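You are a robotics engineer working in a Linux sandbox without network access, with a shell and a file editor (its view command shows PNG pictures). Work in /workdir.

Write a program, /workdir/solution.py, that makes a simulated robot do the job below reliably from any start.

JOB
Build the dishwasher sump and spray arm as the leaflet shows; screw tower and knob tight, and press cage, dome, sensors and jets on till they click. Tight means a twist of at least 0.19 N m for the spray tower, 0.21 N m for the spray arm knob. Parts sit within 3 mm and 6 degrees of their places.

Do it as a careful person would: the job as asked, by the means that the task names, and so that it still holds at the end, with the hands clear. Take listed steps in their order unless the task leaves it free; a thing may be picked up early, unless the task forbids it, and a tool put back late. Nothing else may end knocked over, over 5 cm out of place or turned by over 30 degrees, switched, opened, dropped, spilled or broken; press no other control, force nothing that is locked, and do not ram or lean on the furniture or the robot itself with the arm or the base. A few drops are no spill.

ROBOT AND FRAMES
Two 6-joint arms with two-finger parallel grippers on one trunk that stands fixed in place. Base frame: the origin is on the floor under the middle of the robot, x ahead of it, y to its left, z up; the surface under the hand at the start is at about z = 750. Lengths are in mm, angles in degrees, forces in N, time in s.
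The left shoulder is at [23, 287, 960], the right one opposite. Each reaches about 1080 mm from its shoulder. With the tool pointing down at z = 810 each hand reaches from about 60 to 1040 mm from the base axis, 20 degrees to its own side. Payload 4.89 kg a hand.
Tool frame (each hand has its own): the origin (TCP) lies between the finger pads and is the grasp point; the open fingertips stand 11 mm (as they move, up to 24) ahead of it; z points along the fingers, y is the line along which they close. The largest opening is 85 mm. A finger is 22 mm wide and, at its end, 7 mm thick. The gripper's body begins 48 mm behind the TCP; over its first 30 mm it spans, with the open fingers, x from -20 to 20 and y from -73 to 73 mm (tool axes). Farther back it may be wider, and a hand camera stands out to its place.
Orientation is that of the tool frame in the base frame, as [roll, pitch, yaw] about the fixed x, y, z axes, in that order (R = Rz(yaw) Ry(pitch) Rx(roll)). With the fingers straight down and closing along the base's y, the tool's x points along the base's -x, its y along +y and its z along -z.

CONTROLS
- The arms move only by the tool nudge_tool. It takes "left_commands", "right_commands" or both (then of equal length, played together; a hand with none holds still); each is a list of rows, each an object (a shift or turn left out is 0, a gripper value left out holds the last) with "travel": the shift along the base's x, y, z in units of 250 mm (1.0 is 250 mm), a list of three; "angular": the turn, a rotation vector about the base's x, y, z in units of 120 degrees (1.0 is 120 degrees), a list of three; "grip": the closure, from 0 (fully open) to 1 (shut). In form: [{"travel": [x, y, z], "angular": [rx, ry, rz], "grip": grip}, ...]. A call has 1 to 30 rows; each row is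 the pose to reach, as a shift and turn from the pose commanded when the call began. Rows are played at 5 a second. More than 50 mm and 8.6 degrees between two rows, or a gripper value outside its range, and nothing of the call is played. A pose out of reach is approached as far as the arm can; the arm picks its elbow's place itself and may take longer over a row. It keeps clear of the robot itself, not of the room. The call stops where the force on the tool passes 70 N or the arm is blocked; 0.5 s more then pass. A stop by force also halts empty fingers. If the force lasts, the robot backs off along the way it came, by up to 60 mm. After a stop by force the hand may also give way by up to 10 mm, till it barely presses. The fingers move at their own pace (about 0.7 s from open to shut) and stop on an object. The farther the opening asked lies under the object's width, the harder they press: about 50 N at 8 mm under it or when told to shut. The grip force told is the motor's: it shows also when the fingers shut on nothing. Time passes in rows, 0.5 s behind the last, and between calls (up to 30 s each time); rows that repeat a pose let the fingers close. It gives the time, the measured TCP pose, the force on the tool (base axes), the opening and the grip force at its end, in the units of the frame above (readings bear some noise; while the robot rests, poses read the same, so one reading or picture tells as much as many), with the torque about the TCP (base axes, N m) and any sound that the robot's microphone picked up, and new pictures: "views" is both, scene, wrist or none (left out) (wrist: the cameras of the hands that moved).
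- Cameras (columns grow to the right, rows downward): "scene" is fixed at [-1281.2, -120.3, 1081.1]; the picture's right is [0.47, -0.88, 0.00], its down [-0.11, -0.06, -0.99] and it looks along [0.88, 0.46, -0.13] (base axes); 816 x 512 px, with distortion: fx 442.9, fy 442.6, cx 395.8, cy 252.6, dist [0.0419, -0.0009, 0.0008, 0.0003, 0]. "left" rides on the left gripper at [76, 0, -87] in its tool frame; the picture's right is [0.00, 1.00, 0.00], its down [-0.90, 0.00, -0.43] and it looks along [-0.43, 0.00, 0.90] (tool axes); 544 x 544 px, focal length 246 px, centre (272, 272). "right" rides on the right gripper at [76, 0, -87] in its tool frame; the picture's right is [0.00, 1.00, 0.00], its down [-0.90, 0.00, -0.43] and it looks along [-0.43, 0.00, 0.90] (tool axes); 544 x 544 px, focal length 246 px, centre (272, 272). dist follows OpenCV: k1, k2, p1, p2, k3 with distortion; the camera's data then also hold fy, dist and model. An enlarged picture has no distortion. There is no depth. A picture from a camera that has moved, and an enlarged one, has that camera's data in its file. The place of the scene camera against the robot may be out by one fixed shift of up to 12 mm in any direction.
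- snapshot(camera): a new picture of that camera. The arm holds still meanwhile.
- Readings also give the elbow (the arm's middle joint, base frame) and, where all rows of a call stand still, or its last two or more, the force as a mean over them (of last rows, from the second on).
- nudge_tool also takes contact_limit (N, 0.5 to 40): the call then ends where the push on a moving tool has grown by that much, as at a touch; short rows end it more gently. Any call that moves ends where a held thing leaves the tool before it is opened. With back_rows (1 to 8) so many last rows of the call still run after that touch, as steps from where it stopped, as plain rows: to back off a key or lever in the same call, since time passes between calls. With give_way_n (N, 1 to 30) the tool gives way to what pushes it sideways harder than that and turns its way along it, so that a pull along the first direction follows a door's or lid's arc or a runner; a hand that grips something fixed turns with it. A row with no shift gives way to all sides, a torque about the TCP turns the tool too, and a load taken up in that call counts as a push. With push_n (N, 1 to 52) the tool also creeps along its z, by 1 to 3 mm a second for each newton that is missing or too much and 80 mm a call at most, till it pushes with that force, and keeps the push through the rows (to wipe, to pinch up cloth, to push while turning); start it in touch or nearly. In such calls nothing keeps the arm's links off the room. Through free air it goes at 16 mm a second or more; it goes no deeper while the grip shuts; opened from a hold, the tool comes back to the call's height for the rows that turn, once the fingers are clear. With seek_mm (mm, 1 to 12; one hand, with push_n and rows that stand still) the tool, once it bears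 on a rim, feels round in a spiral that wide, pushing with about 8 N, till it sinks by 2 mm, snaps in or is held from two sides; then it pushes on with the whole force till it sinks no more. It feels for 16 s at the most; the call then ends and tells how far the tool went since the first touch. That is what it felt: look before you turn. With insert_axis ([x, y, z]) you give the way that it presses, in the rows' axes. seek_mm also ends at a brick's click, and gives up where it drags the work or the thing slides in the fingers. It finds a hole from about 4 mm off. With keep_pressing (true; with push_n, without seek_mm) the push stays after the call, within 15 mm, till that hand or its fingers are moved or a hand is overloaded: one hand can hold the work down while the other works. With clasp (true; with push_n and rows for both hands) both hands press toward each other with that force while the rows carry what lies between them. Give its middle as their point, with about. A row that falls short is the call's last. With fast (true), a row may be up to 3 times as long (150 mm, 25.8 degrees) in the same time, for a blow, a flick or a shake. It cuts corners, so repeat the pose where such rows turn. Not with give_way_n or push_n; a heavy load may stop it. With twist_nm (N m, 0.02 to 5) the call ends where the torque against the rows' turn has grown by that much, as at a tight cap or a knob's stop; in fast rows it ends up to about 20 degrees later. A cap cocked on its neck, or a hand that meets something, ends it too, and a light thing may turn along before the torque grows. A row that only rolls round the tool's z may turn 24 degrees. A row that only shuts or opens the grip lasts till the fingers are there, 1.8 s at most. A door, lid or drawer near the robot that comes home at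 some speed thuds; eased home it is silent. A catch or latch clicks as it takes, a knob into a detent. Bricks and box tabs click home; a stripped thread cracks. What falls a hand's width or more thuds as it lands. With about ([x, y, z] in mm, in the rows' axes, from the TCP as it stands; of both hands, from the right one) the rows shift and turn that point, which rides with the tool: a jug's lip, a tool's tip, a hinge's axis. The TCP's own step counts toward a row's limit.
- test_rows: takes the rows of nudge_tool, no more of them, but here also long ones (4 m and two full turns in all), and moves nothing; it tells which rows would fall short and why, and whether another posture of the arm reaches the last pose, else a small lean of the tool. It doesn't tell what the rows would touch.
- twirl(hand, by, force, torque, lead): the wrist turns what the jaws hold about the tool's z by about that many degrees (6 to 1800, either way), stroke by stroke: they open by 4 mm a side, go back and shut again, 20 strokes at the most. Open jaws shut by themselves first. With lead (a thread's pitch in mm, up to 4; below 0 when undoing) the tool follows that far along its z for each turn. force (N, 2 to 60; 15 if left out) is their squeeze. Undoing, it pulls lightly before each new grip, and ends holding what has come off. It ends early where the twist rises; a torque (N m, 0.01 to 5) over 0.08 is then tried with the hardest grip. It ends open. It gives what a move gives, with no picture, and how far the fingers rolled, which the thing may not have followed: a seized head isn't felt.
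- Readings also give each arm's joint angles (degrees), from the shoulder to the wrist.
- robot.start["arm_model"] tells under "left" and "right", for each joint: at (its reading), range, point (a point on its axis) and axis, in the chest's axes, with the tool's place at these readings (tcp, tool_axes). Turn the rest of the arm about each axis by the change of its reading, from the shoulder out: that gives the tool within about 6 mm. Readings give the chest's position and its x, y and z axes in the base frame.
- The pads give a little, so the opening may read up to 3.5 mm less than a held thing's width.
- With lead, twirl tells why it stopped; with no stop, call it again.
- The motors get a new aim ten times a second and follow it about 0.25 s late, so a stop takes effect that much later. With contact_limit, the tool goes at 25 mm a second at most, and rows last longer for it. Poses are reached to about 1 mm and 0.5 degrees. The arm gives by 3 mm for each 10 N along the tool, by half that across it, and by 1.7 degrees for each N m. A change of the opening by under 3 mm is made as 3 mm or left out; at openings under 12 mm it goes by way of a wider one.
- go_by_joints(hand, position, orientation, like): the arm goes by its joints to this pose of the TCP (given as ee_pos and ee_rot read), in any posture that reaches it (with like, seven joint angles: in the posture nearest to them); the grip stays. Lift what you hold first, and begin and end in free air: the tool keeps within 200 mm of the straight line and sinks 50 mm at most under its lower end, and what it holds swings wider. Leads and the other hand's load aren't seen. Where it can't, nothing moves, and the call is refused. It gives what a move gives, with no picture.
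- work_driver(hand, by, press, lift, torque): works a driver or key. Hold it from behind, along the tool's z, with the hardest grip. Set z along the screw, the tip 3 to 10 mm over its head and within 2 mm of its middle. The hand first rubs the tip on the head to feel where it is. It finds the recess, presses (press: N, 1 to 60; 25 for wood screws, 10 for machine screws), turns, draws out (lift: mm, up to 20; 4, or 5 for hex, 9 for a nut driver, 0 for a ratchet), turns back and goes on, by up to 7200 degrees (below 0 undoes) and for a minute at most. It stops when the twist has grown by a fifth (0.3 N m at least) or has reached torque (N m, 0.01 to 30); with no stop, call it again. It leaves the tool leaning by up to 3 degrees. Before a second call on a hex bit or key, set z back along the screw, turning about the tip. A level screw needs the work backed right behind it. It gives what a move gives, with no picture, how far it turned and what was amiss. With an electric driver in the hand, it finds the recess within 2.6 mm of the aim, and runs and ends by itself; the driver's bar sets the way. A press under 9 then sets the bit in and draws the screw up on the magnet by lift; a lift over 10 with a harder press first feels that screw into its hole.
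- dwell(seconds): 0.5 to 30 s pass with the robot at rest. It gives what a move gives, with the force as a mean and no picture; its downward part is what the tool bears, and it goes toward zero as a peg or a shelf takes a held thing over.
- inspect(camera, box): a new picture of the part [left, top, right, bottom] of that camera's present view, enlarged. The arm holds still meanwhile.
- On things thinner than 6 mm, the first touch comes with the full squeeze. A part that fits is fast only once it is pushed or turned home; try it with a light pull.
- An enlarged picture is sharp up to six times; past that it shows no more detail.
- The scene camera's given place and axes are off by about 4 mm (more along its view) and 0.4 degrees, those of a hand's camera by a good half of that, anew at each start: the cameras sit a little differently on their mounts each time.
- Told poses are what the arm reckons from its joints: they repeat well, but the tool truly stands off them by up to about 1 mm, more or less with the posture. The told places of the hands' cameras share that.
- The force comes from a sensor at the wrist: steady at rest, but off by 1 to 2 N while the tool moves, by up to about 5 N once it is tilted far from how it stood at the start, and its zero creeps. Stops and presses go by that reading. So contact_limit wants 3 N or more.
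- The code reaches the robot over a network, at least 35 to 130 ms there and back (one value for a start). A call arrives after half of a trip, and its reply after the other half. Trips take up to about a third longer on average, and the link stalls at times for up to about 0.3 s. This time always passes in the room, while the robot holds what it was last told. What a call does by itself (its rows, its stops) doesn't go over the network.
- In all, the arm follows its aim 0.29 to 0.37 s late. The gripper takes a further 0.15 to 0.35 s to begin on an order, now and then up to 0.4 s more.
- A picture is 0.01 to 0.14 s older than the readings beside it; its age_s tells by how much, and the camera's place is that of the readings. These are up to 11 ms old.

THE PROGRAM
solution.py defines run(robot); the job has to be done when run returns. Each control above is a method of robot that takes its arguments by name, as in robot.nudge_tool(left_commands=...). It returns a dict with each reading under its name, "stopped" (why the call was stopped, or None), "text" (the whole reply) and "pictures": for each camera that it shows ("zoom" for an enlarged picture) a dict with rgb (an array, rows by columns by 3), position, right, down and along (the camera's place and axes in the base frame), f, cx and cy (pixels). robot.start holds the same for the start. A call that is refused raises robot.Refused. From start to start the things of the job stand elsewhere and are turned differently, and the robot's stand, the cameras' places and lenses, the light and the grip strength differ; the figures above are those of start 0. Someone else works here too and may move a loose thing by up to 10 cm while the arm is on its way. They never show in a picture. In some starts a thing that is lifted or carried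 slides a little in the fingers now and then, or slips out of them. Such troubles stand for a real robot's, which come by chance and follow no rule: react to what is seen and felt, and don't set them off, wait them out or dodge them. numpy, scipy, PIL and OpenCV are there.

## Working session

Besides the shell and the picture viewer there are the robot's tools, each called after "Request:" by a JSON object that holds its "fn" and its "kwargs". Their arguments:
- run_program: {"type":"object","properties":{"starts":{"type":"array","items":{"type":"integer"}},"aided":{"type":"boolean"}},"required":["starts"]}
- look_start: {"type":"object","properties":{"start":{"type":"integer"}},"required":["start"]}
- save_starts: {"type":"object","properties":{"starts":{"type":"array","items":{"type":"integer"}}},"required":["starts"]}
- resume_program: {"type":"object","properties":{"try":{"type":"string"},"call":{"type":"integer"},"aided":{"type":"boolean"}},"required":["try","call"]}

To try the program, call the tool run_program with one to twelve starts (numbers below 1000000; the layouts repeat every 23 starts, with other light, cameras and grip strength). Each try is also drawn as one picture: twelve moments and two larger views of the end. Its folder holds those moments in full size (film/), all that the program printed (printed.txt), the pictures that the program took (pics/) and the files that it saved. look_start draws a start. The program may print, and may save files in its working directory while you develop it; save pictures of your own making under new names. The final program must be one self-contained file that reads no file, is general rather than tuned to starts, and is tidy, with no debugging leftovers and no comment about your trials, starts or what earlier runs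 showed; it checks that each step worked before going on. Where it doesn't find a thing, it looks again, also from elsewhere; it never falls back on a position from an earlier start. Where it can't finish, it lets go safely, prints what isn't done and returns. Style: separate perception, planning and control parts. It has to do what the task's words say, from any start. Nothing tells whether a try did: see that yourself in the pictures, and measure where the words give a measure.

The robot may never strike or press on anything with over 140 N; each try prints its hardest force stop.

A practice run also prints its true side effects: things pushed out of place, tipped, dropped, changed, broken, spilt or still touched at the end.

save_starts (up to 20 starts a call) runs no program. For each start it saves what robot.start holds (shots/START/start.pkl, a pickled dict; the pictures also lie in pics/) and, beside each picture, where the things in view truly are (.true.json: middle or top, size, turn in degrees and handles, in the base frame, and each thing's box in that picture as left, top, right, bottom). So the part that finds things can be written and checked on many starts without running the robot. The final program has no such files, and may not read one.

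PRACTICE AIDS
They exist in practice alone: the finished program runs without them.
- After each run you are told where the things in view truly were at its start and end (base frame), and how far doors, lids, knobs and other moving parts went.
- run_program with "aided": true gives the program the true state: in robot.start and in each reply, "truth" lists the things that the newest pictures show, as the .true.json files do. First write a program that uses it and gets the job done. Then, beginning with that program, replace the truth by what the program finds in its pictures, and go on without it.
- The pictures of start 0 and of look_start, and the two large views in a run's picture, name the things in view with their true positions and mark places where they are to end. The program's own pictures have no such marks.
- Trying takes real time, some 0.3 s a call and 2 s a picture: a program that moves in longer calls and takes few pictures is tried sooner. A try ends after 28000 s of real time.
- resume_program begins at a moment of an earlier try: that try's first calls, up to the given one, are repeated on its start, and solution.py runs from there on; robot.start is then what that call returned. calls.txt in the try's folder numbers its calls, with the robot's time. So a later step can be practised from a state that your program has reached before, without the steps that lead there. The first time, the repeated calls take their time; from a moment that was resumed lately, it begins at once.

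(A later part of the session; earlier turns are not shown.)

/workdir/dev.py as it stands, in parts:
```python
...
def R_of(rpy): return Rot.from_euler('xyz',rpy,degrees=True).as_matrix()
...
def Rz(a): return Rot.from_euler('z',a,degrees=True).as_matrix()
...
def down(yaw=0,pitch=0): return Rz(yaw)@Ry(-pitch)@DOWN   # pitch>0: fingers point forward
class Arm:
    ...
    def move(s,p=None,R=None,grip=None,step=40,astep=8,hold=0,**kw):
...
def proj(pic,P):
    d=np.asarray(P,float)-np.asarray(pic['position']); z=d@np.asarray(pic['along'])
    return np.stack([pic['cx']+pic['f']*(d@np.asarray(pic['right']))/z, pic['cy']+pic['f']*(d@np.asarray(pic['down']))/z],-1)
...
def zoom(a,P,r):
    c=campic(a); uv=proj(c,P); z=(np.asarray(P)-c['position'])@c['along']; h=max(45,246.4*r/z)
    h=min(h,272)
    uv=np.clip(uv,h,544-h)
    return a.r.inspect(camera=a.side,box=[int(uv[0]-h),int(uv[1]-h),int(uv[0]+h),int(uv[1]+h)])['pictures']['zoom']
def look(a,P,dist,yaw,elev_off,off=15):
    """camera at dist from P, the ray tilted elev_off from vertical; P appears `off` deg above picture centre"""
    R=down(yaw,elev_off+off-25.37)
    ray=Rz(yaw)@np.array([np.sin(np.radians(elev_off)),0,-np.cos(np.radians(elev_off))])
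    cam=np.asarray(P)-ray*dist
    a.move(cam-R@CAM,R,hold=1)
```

View /workdir/tmp/m1.png

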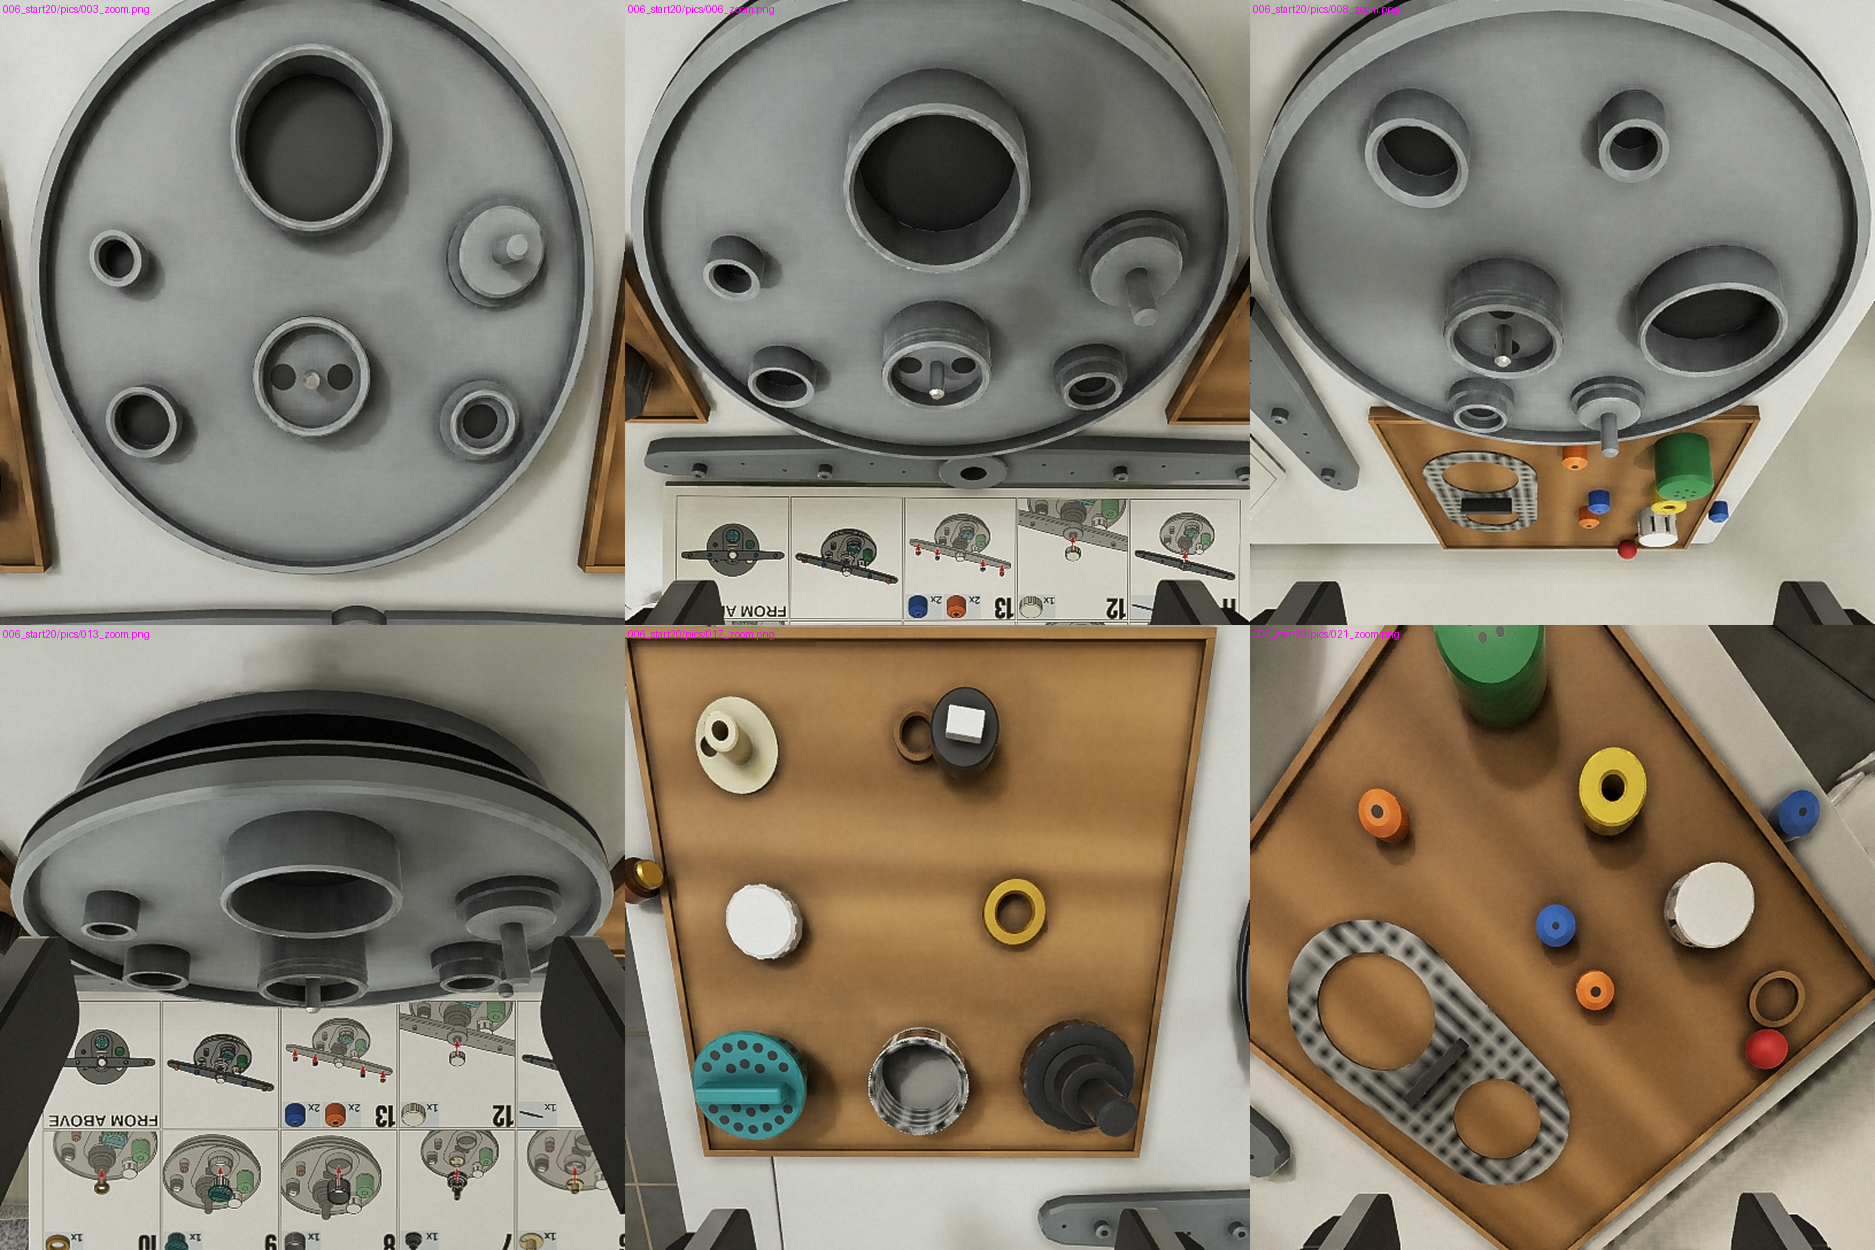

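```bash
cd /workdir
python3 - <<'E'
import pickle,numpy as np
from dev import *
np.set_printoptions(precision=3,suppress=True,linewidth=200)
for s in [0,1,2,3,4,5,6,7,8,9,23,24,46]:
    d=pickle.load(open(f'shots/{s}/start.pkl','rb'))
    o=''
    for c in ('left','right'):
        p=d['pictures'][c] if 'pictures' in d else d[c]
        R=R_of(d[c+'_ee_rot']); t=np.array(d[c+'_ee_pos'])
        o+=f"{t} {R.T@(p['position']-t)} {R.T@p['along']} {p['f']} {p['cx']} {p.get('dist')} | "
    print(s,o,d['scene']['position'] if 'scene' in d else '',d['scene']['f'])
print(d.keys())
E
```

```text
Traceback (most recent call last):
  File "<stdin>", line 11, in <module>
KeyError: 'scene'
```

```bash
cd /workdir; python3 - <<'E'
import pickle,numpy as np
from dev import *
np.set_printoptions(precision=3,suppress=True,linewidth=250)
for s in [0,1,2,3,4,5,6,7,8,9,23,24,46]:
    d=pickle.load(open(f'shots/{s}/start.pkl','rb'))
    o=''
    for c in ('left','right'):
        p=d['pictures'][c]
        R=R_of(d[c+'_ee_rot']); t=np.array(d[c+'_ee_pos'])
        o+=f"{t} {(R.T@(p['position']-t)).round(1)} {R.T@p['along']} {p['f']} {p['cx']} {p.get('dist')} | "
    print(s,o,d['pictures']['scene']['position'])
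print(d.keys())
E
```

```text
0 [ 540.5  146.5 1077.2] [ 76.   -0.  -86.5] [-0.428  0.     0.904] 246.4 272.0 None | [ 487.4 -276.7 1112.8] [ 76.   -1.2 -86.6] [-0.427  0.     0.904] 246.4 272.0 None |  [-1281.2  -120.3  1081.1]
1 [ 669.5  262.2 1064.7] [ 76.   -0.1 -86.5] [-0.43  -0.     0.903] 246.4 272.0 None | [ 644.9 -200.2 1038.2] [ 74.9  -0.3 -86.7] [-0.43   0.     0.903] 246.4 272.0 None |  [-1214.1   581.   2292.6]
2 [ 647.   289.1 1034.8] [ 76.   -0.2 -86.2] [-0.43   0.     0.903] 246.4 272.0 None | [ 535.5 -165.3 1019.8] [ 74.5  -1.1 -86.4] [-0.43   0.001  0.903] 246.4 272.0 None |  [  -4.2    4.1 1487.3]
3 [ 536.1  165.  1066.3] [ 75.4   0.4 -86.2] [-0.43   0.001  0.903] 246.4 272.0 None | [ 551.3 -392.1 1017.7] [ 76.4  -1.  -86.4] [-0.43   0.001  0.903] 246.4 272.0 None |  [-585.6  -43.5 2273.3]
4 [ 635.3  377.5 1108.9] [ 75.7  -0.3 -86.5] [-0.43  -0.001  0.903] 246.4 272.0 None | [ 625.7 -179.6 1015.9] [ 74.7   0.6 -86.5] [-0.43  -0.001  0.903] 246.4 272.0 None |  [  -2.9   -1.3 1488.9]
5 [ 681.   362.1 1019.7] [ 76.   -0.1 -86.3] [-0.43   0.002  0.903] 246.4 272.0 None | [ 589.9 -260.4 1055.2] [ 74.7  -0.4 -86.6] [-0.429  0.002  0.903] 246.4 272.0 None |  [-1774.    184.8  2081.8]
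6 [ 609.9  415.  1009.5] [ 75.7  -0.1 -86.2] [-0.432 -0.001  0.902] 246.4 272.0 None | [ 540.5 -151.8 1053. ] [ 76.2   1.4 -86.3] [-0.432  0.     0.902] 246.4 272.0 None |  [-1788.5  -527.1  1533.7]
7 [ 400.9  604.1 1011.2] [ 75.9   0.4 -86.5] [-0.431 -0.     0.902] 246.4 272.0 None | [ 569.4 -243.3 1034.5] [ 76.7   0.2 -86.6] [-0.431  0.001  0.902] 246.4 272.0 None |  [-501.3  -16.9 2256.6]
8 [ 531.9  176.4 1072.3] [ 75.5  -0.3 -86.2] [-0.431 -0.001  0.902] 246.4 272.0 None | [ 549.  -240.9 1078.4] [ 74.5  -0.1 -86.6] [-0.431 -0.001  0.903] 246.4 272.0 None |  [-1305.6    24.8  2098.1]
9 [ 652.6  180.  1022.6] [ 75.5  -0.1 -86.3] [-0.43  -0.002  0.903] 246.4 272.0 None | [ 644.9 -447.6 1110.9] [ 76.5   0.5 -86.8] [-0.429 -0.002  0.903] 246.4 272.0 None |  [-985.2  104.3 1944.6]
23 [ 631.8  193.9 1010.3] [ 75.5  -0.2 -86.5] [-0.431  0.001  0.902] 246.4 272.0 None | [ 516.6 -320.9 1098.6] [ 74.9   0.7 -86.6] [-0.431  0.001  0.902] 246.4 272.0 None |  [-2081.     -1.2  1157.4]
24 [ 541.   284.7 1019. ] [ 75.8  -0.2 -86.4] [-0.43   0.001  0.903] 246.4 272.0 None | [ 527.  -191.  1093.6] [ 75.1   0.2 -86.8] [-0.43  -0.     0.903] 246.4 272.0 None |  [-1245.7  -161.9  1329.5]
46 [ 584.2  145.  1013.4] [ 76.    0.3 -86.3] [-0.43  -0.001  0.903] 246.4 272.0 None | [ 640.5 -400.2 1007.8] [ 76.9  -0.9 -86.6] [-0.43  -0.     0.903] 246.4 272.0 None |  [-605.7 -190.4 2150.6]
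dict_keys(['stopped', 'text', 't', 'left_ee_pos', 'left_ee_rot', 'left_wrist_force', 'left_torque', 'left_grip_width', 'left_finger_force', 'left_joint angles', 'left_elbow', 'right_ee_pos', 'right_ee_rot', 'right_wrist_force', 'right_torque', 'right_grip_width', 'right_finger_force', 'right_joint angles', 'right_elbow', 'chest position', 'chest axes', 'pictures', 'arm_model'])
```

```bash
cd /workdir; cat >> dev.py <<'E'
import pickle
LOG=[]
def keep(a,pic,tag):
    LOG.append(dict(tag=tag,side=a.side,p=a.p.copy(),R=a.R.copy(),pic=dict(pic)))
def dump(name): pickle.dump(LOG,open(name,'wb'))
E
cat > solution.py <<'E'
import sys,time; sys.path.insert(0,'/workdir')
from dev import *
def run(robot):
    R=Arm(robot,'right'); L=Arm(robot,'left')
    T={t['name']:np.array(t['centre']) for t in robot.start['truth']}
    L.move([450,450,1050])
    H=np.array([600,57,795.])
    t0=time.time()
    for yaw,el in ((0,0),(90,0),(45,40),(-45,40),(-90,0),(-135,30),(-45,0)):
        look(R,H,250,yaw,el,off=12); keep(R,zoom(R,H,130),'H')
        if el:
            for k in range(4):
                P=H+Rz(90*k)@[55,0,0]; keep(R,zoom(R,P,60),'Hq')
    print('time',time.time()-t0)
    for n in ['spray tower','fine filter','coarse filter','spray arm knob','arm bearing ring','turbidity sensor','heat sensor','diverter disc']:
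        P=T[n]
        look(R,P,200,-45,0,off=12); keep(R,zoom(R,P,36),n)
        look(R,P,230,-45 if n!='spray arm knob' else -90,55,off=5); keep(R,zoom(R,P,48 if 'tower' in n else 36),n)
        R.move(R.p+[0,0,40])
    R.move([450,-350,1050],down(0))
    for n,P in [(n,T[n]) for n in ['float dome','overfill float','ball cage','blue spray jet','sump screen']]:
        look(L,P,200,30,15,off=15); keep(L,zoom(L,P,90 if 'screen' in n else 36),n)
        look(L,P,230,10,50,off=5); keep(L,zoom(L,P,90 if 'screen' in n else 36),n)
    P=T['lower spray arm']
    for d in (0,-90,-175):
        Q=P+Rz(-134)@[d,0,0]
        look(L,Q,260,-45,20,off=15); keep(L,zoom(L,Q,50),'arm')
        look(L,Q,260,-45,50,off=5); keep(L,zoom(L,Q,50),'arm')
    print('time',time.time()-t0)
    dump('log.pkl')
E
```

```text
(no output)
```

Request:
{"fn": "run_program", "kwargs": {"starts": [2], "aided": true}}

```text
start 2: the program ran to its end; ended at 102 s after 100 calls; force stops 0; side effects: none; picture: runs/007_start2/film.png
truly, at the start (base frame, mm): sump housing middle [600.0, 57.0, 784.0], turned -138.0 degrees; check ball middle [902.0, 283.0, 767.0], turned 74.0 degrees; overfill float middle [716.0, 272.0, 768.0], turned -75.0 degrees; sump screen middle [840.0, 187.0, 765.0], turned -45.0 degrees; diverter disc middle [320.0, -136.0, 769.0], turned -135.0 degrees; fine filter middle [481.0, -184.0, 775.0], turned -135.0 degrees; coarse filter middle [423.0, -242.0, 782.0], turned -135.0 degrees; arm bearing ring middle [457.0, -95.0, 762.0], turned -135.0 degrees; lower spray arm middle [722.0, -77.0, 761.0], turned -134.0 degrees; ball cage middle [768.0, 312.0, 770.0], turned -135.0 degrees; float dome middle [682.0, 226.0, 775.0], turned -135.0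 degrees; turbidity sensor middle [430.0, -20.0, 773.0], turned -135.0 degrees; heat sensor middle [373.0, -76.0, 770.0], turned -135.0 degrees; spray tower middle [539.0, -126.0, 797.0], turned -135.0 degrees; spray arm knob middle [372.0, -191.0, 766.0], turned -20.0 degrees; blue spray jet middle [731.0, 348.0, 757.0], turned -56.0 degrees
truly, at the end (base frame, mm): sump housing middle [600.0, 57.0, 784.0], turned -138.0 degrees; check ball middle [902.0, 283.0, 767.0], turned 74.0 degrees; overfill float middle [716.0, 272.0, 768.0], turned -75.0 degrees; sump screen middle [840.0, 187.0, 765.0], turned -45.0 degrees; diverter disc middle [320.0, -136.0, 769.0], turned -135.0 degrees; fine filter middle [481.0, -184.0, 775.0], turned -135.0 degrees; coarse filter middle [423.0, -242.0, 782.0], turned -135.0 degrees; arm bearing ring middle [457.0, -95.0, 762.0], turned -135.0 degrees; lower spray arm middle [722.0, -77.0, 761.0], turned -134.0 degrees; ball cage middle [768.0, 312.0, 770.0], turned -135.0 degrees; float dome middle [682.0, 226.0, 775.0], turned -135.0 degrees; turbidity sensor middle [430.0, -20.0, 773.0], turned -135.0 degrees; heat sensor middle [373.0, -76.0, 770.0], turned -135.0 degrees; spray tower middle [539.0, -126.0, 797.0], turned -135.0 degrees; spray arm knob middle [372.0, -191.0, 766.0], turned -20.0 degrees; blue spray jet middle [731.0, 348.0, 757.0], turned -56.0 degrees
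.4
right -> [318.9 -22.  913.8] got [318.9 -22.5 913.8] [-180.0, 34.4, 135.2] F [0.1, -0.5, 0.6] w 85.1 stop None t 62.4
right -> [ 358.1 -174.1  866.8] got [ 358.6 -173.8  866.5] [179.9, -13.2, 135.0] F [0.4, 0.6, 0.7] w 85.1 stop None t 64.6
right -> [266.  -82.  872.5] got [266.  -82.2 872.4] [-179.8, 34.7, 134.9] F [0.8, 0.0, 1.4] w 85.1 stop None t 66.8
right -> [266.  -82.2 912.4] got [265.9 -82.3 912.7] [-179.9, 34.5, 134.8] F [0.7, -0.5, 1.1] w 85.1 stop None t 67.8
right -> [ 450. -350. 1050.] got [ 450.2 -350.5 1049.6] [180.0, 0.2, -179.9] F [-0.2, -0.4, 0.0] w 85.1 stop None t 70.3
left -> [708.9 241.5 887.6] got [708.9 241.9 887.6] [180.0, 4.5, -150.1] F [0.0, 0.1, -0.3] w 85.1 stop None t 73.3
left -> [615.9 214.3 884.8] got [616.2 214.2 884.5] [179.9, 29.7, -169.7] F [0.5, 0.2, -0.8] w 85.1 stop None t 75.1
left -> [742.9 287.5 880.6] got [742.3 287.8 881.2] [-180.0, 4.7, -150.3] F [0.4, -0.2, 0.0] w 85.1 stop None t 76.9
left -> [649.9 260.3 877.8] got [650.3 260.3 877.5] [-179.8, 29.4, -169.8] F [1.3, 0.0, -0.7] w 85.1 stop None t 78.7
left -> [794.9 327.5 882.6] got [794.9 327.9 882.1] [179.9, 4.6, -149.9] F [0.5, -0.5, -0.5] w 85.1 stop None t 80.5
left -> [701.9 300.3 879.8] got [702.2 299.6 880.8] [-179.9, 29.6, -170.0] F [0.8, 0.0, -0.3] w 85.1 stop None t 82.5
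left -> [757.9 363.5 869.6] got [758.1 363.7 868.9] [-179.9, 4.8, -150.1] F [-0.3, 0.0, -0.1] w 85.1 stop None t 84.3
left -> [664.9 336.3 866.8] got [664.3 336.5 866.8] [179.9, 29.7, -170.2] F [0.4, -0.6, -0.8] w 85.1 stop None t 86.1
left -> [866.9 202.5 877.6] got [867.  202.1 877.4] [179.9, 4.4, -149.8] F [-0.1, -0.8, -0.4] w 85.1 stop None t 88.5
left -> [773.9 175.3 874.8] got [774.  175.8 875. ] [-179.9, 29.9, -170.0] F [1.3, 0.4, -0.8] w 85.1 stop None t 90.5
left -> [722.4 -77.4 932.3] got [722.1 -78.1 932.7] [-180.0, 9.5, 134.9] F [0.7, 0.1, -1.0] w 85.1 stop None t 93.1
left -> [658.3 -13.3 890.1] got [658.5 -12.4 889.7] [-179.9, 29.6, 135.0] F [0.4, -0.5, -1.0] w 85.1 stop None t 94.7
left -> [784.9 -12.7 932.3] got [785.1 -13.1 932.2] [179.9, 9.9, 134.9] F [-0.1, 0.1, -0.9] w 85.1 stop None t 96.5
left -> [720.8  51.4 890.1] got [721.2  50.9 890. ] [180.0, 29.5, 135.2] F [0.5, -0.1, -1.6] w 85.1 stop None t 98.1
left -> [844.   48.5 932.3] got [843.8  49.  932.6] [-179.9, 9.3, 135.1] F [-0.1, -0.1, -1.2] w 85.1 stop None t 99.9
left -> [779.9 112.6 890.1] got [779.4 112.  890.4] [179.9, 29.9, 134.8] F [0.8, 0.5, -1.1] w 85.1 stop None t 101.5
time 99.92863082885742
```

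```bash
cd /workdir; ls runs/007*
```

```text
calls.txt
film
film.png
log.pkl
pics
printed.txt
solution.py
```

```bash
cd /workdir; python3 - <<'E'
import pickle,numpy as np,cv2
L=pickle.load(open('runs/007_start2/log.pkl','rb'))
print([(i,l['tag']) for i,l in enumerate(L)])
def sheet(idx,out,cols=4,s=480):
    rows=(len(idx)+cols-1)//cols
    M=np.zeros((rows*s,cols*s,3),np.uint8)
    for k,i in enumerate(idx):
        im=cv2.resize(np.ascontiguousarray(L[i]['pic']['rgb'][::-1,::-1,::-1]),(s,s),interpolation=cv2.INTER_AREA)
        cv2.putText(im,f"{i} {L[i]['tag']}",(4,16),0,0.5,(255,0,255),1)
        M[k//cols*s:k//cols*s+s,k%cols*s:k%cols*s+s]=im
    cv2.imwrite(out,M)
sheet(range(19,35),'tmp/m1.png',4,440)
sheet(range(35,51),'tmp/m2.png',4,440)
E
```

```text
[(0, 'H'), (1, 'H'), (2, 'H'), (3, 'Hq'), (4, 'Hq'), (5, 'Hq'), (6, 'Hq'), (7, 'H'), (8, 'Hq'), (9, 'Hq'), (10, 'Hq'), (11, 'Hq'), (12, 'H'), (13, 'H'), (14, 'Hq'), (15, 'Hq'), (16, 'Hq'), (17, 'Hq'), (18, 'H'), (19, 'spray tower'), (20, 'spray tower'), (21, 'fine filter'), (22, 'fine filter'), (23, 'coarse filter'), (24, 'coarse filter'), (25, 'spray arm knob'), (26, 'spray arm knob'), (27, 'arm bearing ring'), (28, 'arm bearing ring'), (29, 'turbidity sensor'), (30, 'turbidity sensor'), (31, 'heat sensor'), (32, 'heat sensor'), (33, 'diverter disc'), (34, 'diverter disc'), (35, 'float dome'), (36, 'float dome'), (37, 'overfill float'), (38, 'overfill float'), (39, 'ball cage'), (40, 'ball cage'), (41, 'blue spray jet'), (42, 'blue spray jet'), (43, 'sump screen'), (44, 'sump screen'), (45, 'arm'), (46, 'arm'), (47, 'arm'), (48, 'arm'), (49, 'arm'), (50, 'arm')]
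```

View /workdir/tmp/m1.png

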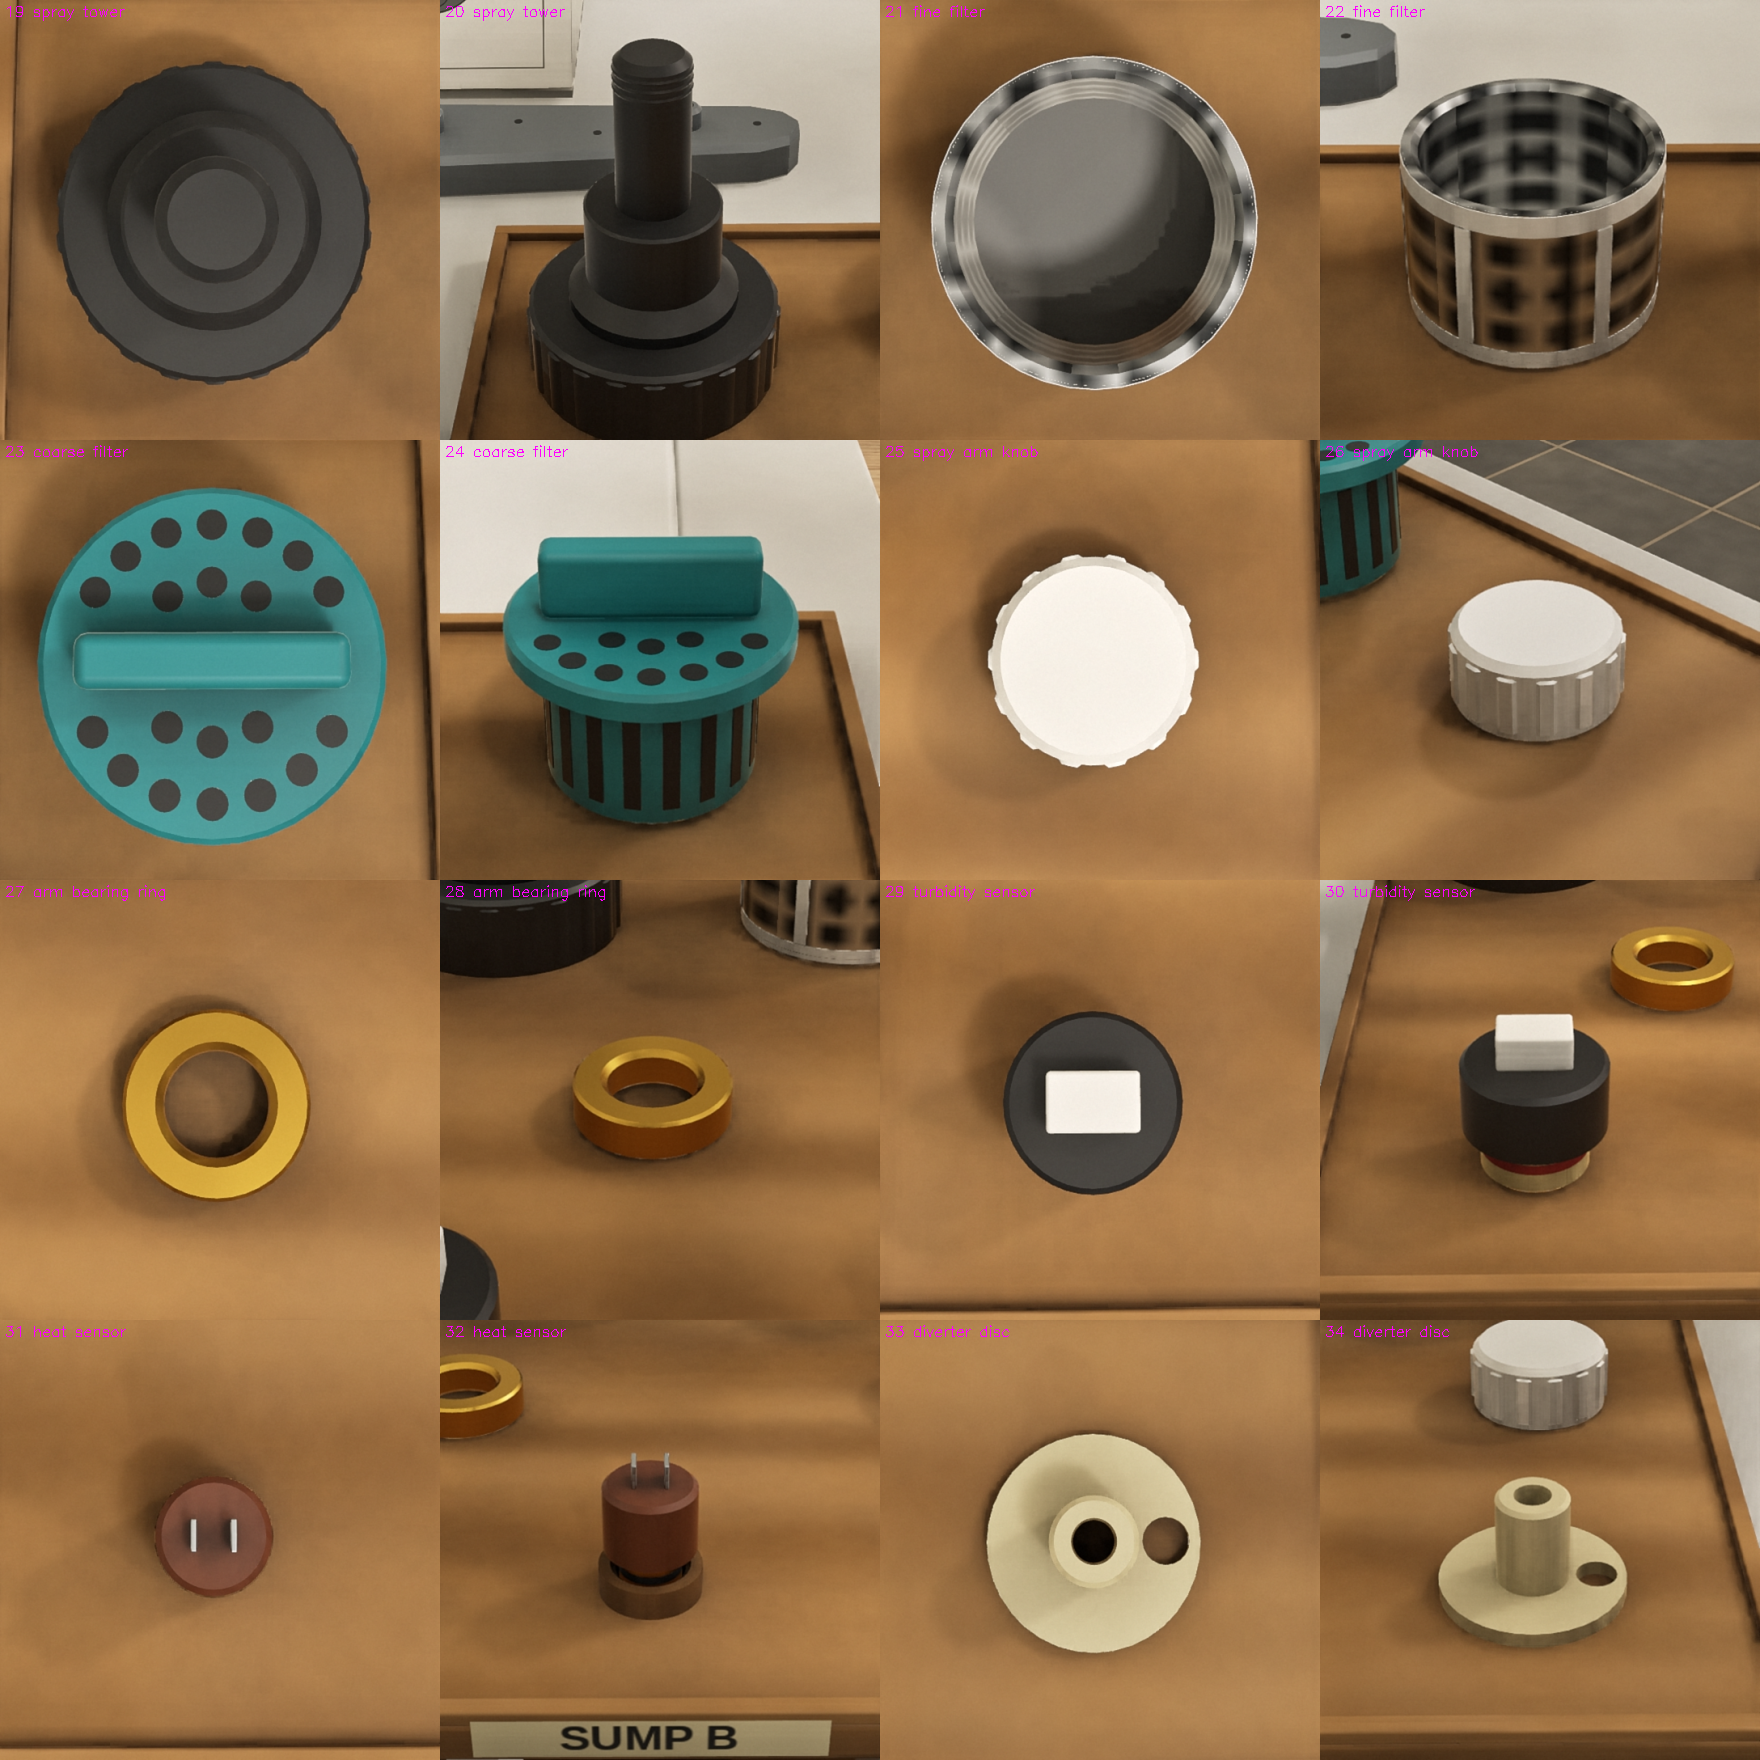

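View /workdir/tmp/m2.png

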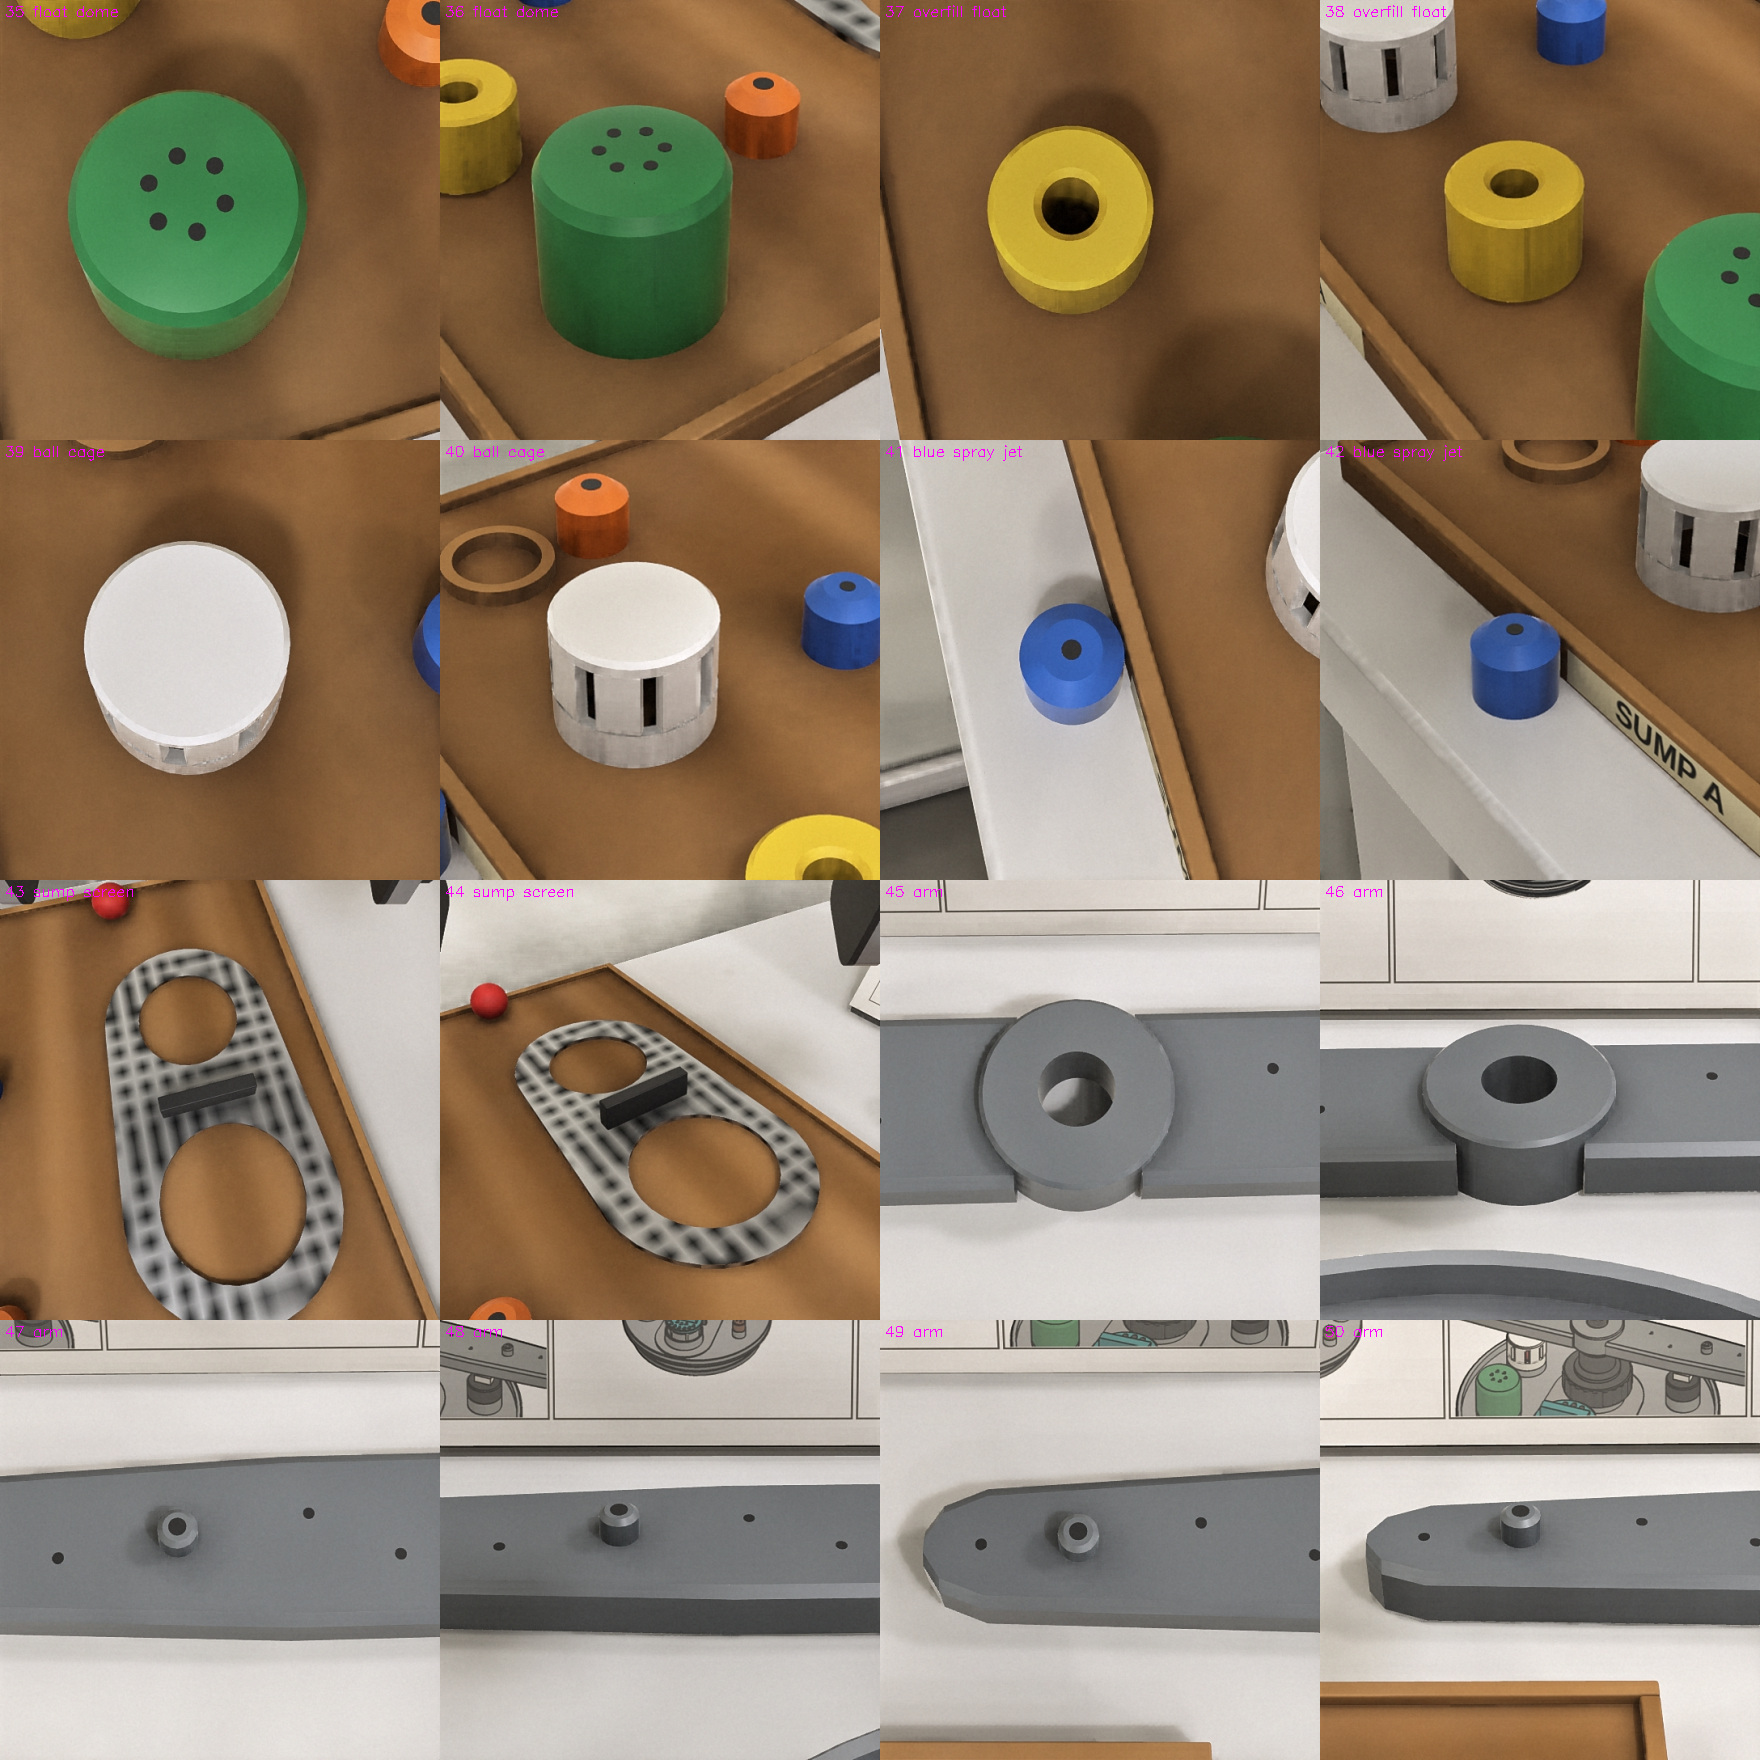

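```bash
cd /workdir; cat > geo.py <<'E'
import pickle,numpy as np,cv2
from dev import *
def rect(pic,O,ex,ey,half,res,grid=10,flip=True):
    """picture of the plane O + a ex + b ey; a right, b up"""
    hx,hy=(half,half) if np.isscalar(half) else half
    a=np.arange(-hx,hx,res)+res/2; b=(np.arange(-hy,hy,res)+res/2)[::-1]
    P=np.asarray(O,float)+a[None,:,None]*np.asarray(ex)+b[:,None,None]*np.asarray(ey)
    uv=proj(pic,P).astype(np.float32)-0.5
    im=cv2.remap(np.ascontiguousarray(pic['rgb'][...,::-1]),uv[...,0],uv[...,1],cv2.INTER_CUBIC)
    if grid:
        ov=im.copy()
        for g in np.arange(-(hx//grid)*grid,hx,grid):
            x=int(round((g+hx)/res)); cv2.line(ov,(x,0),(x,im.shape[0]),(0,255,255) if g else (0,0,255),1); cv2.putText(im,f'{g:g}',(x+1,10),0,0.35,(255,0,255),1)
        for g in np.arange(-(hy//grid)*grid,hy,grid):
            y=int(round((hy-g)/res)); cv2.line(ov,(0,y),(im.shape[1],y),(0,255,255) if g else (0,0,255),1); cv2.putText(im,f'{g:g}',(1,y-1),0,0.35,(255,0,255),1)
        im=cv2.addWeighted(im,0.8,ov,0.2,0)
    return im
E
python3 - <<'E'
from geo import *
L=pickle.load(open('runs/007_start2/log.pkl','rb'))
for l in L[:19:3]+L[36::5]:
    p=l['pic']; print(l['side'],(l['R'].T@(p['position']-l['p'])).round(2),(l['R'].T@p['along']).round(4),(l['R'].T@p['right']).round(4),p['f'],p['cx'],p['cy'])
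R=Rz(-138)
ims=[rect(L[18]['pic'],[600,57,802],R[:,0],R[:,1],115,0.27),rect(L[7]['pic'],[600,57,802],R[:,0],R[:,1],115,0.27)]
cv2.imwrite('tmp/m1.png',np.hstack(ims))
E
```

```text
right [ 74.54  -0.81 -86.79] [-4.303e-01  1.000e-04  9.027e-01] [-8.e-04  1.e+00 -6.e-04] 509.6 275.1 381.6
right [ 75.89  -1.27 -86.74] [-0.4305  0.      0.9026] [-8.e-04  1.e+00 -6.e-04] 1240.9 448.3 403.0
right [ 75.78  -1.34 -86.79] [-4.302e-01  2.000e-04  9.027e-01] [-5.e-04  1.e+00 -6.e-04] 964.2 448.1 618.4
right [ 74.65  -0.12 -85.94] [-4.299e-01  3.000e-04  9.029e-01] [ 2.e-04  1.e+00 -3.e-04] 971.2 98.6 615.0
right [ 74.61   1.22 -86.44] [-0.4307 -0.0011  0.9025] [-3.0e-04  1.0e+00  1.3e-03] 513.5 275.1 383.5
right [ 76.03   1.42 -86.52] [-4.311e-01 -7.000e-04  9.023e-01] [0.e+00 1.e+00 8.e-04] 985.4 450.0 640.0
right [ 74.29   0.24 -86.95] [-0.4292 -0.0012  0.9031] [-6.000e-04  9.999e-01  9.000e-04] 511.5 272.0 382.0
left [ 7.620e+01  7.000e-02 -8.675e+01] [-4.293e-01 -9.000e-04  9.031e-01] [-1.2e-03  1.0e+00  6.0e-04] 1489.1 278.0 405.0
left [ 7.579e+01  1.000e-02 -8.614e+01] [-0.4297 -0.      0.903 ] [-3.e-04  1.e+00 -1.e-04] 1441.1 274.9 663.9
left [ 75.98  -0.22 -86.29] [-4.294e-01 -6.000e-04  9.032e-01] [1.e-04 1.e+00 6.e-04] 1396.0 277.7 393.8
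```

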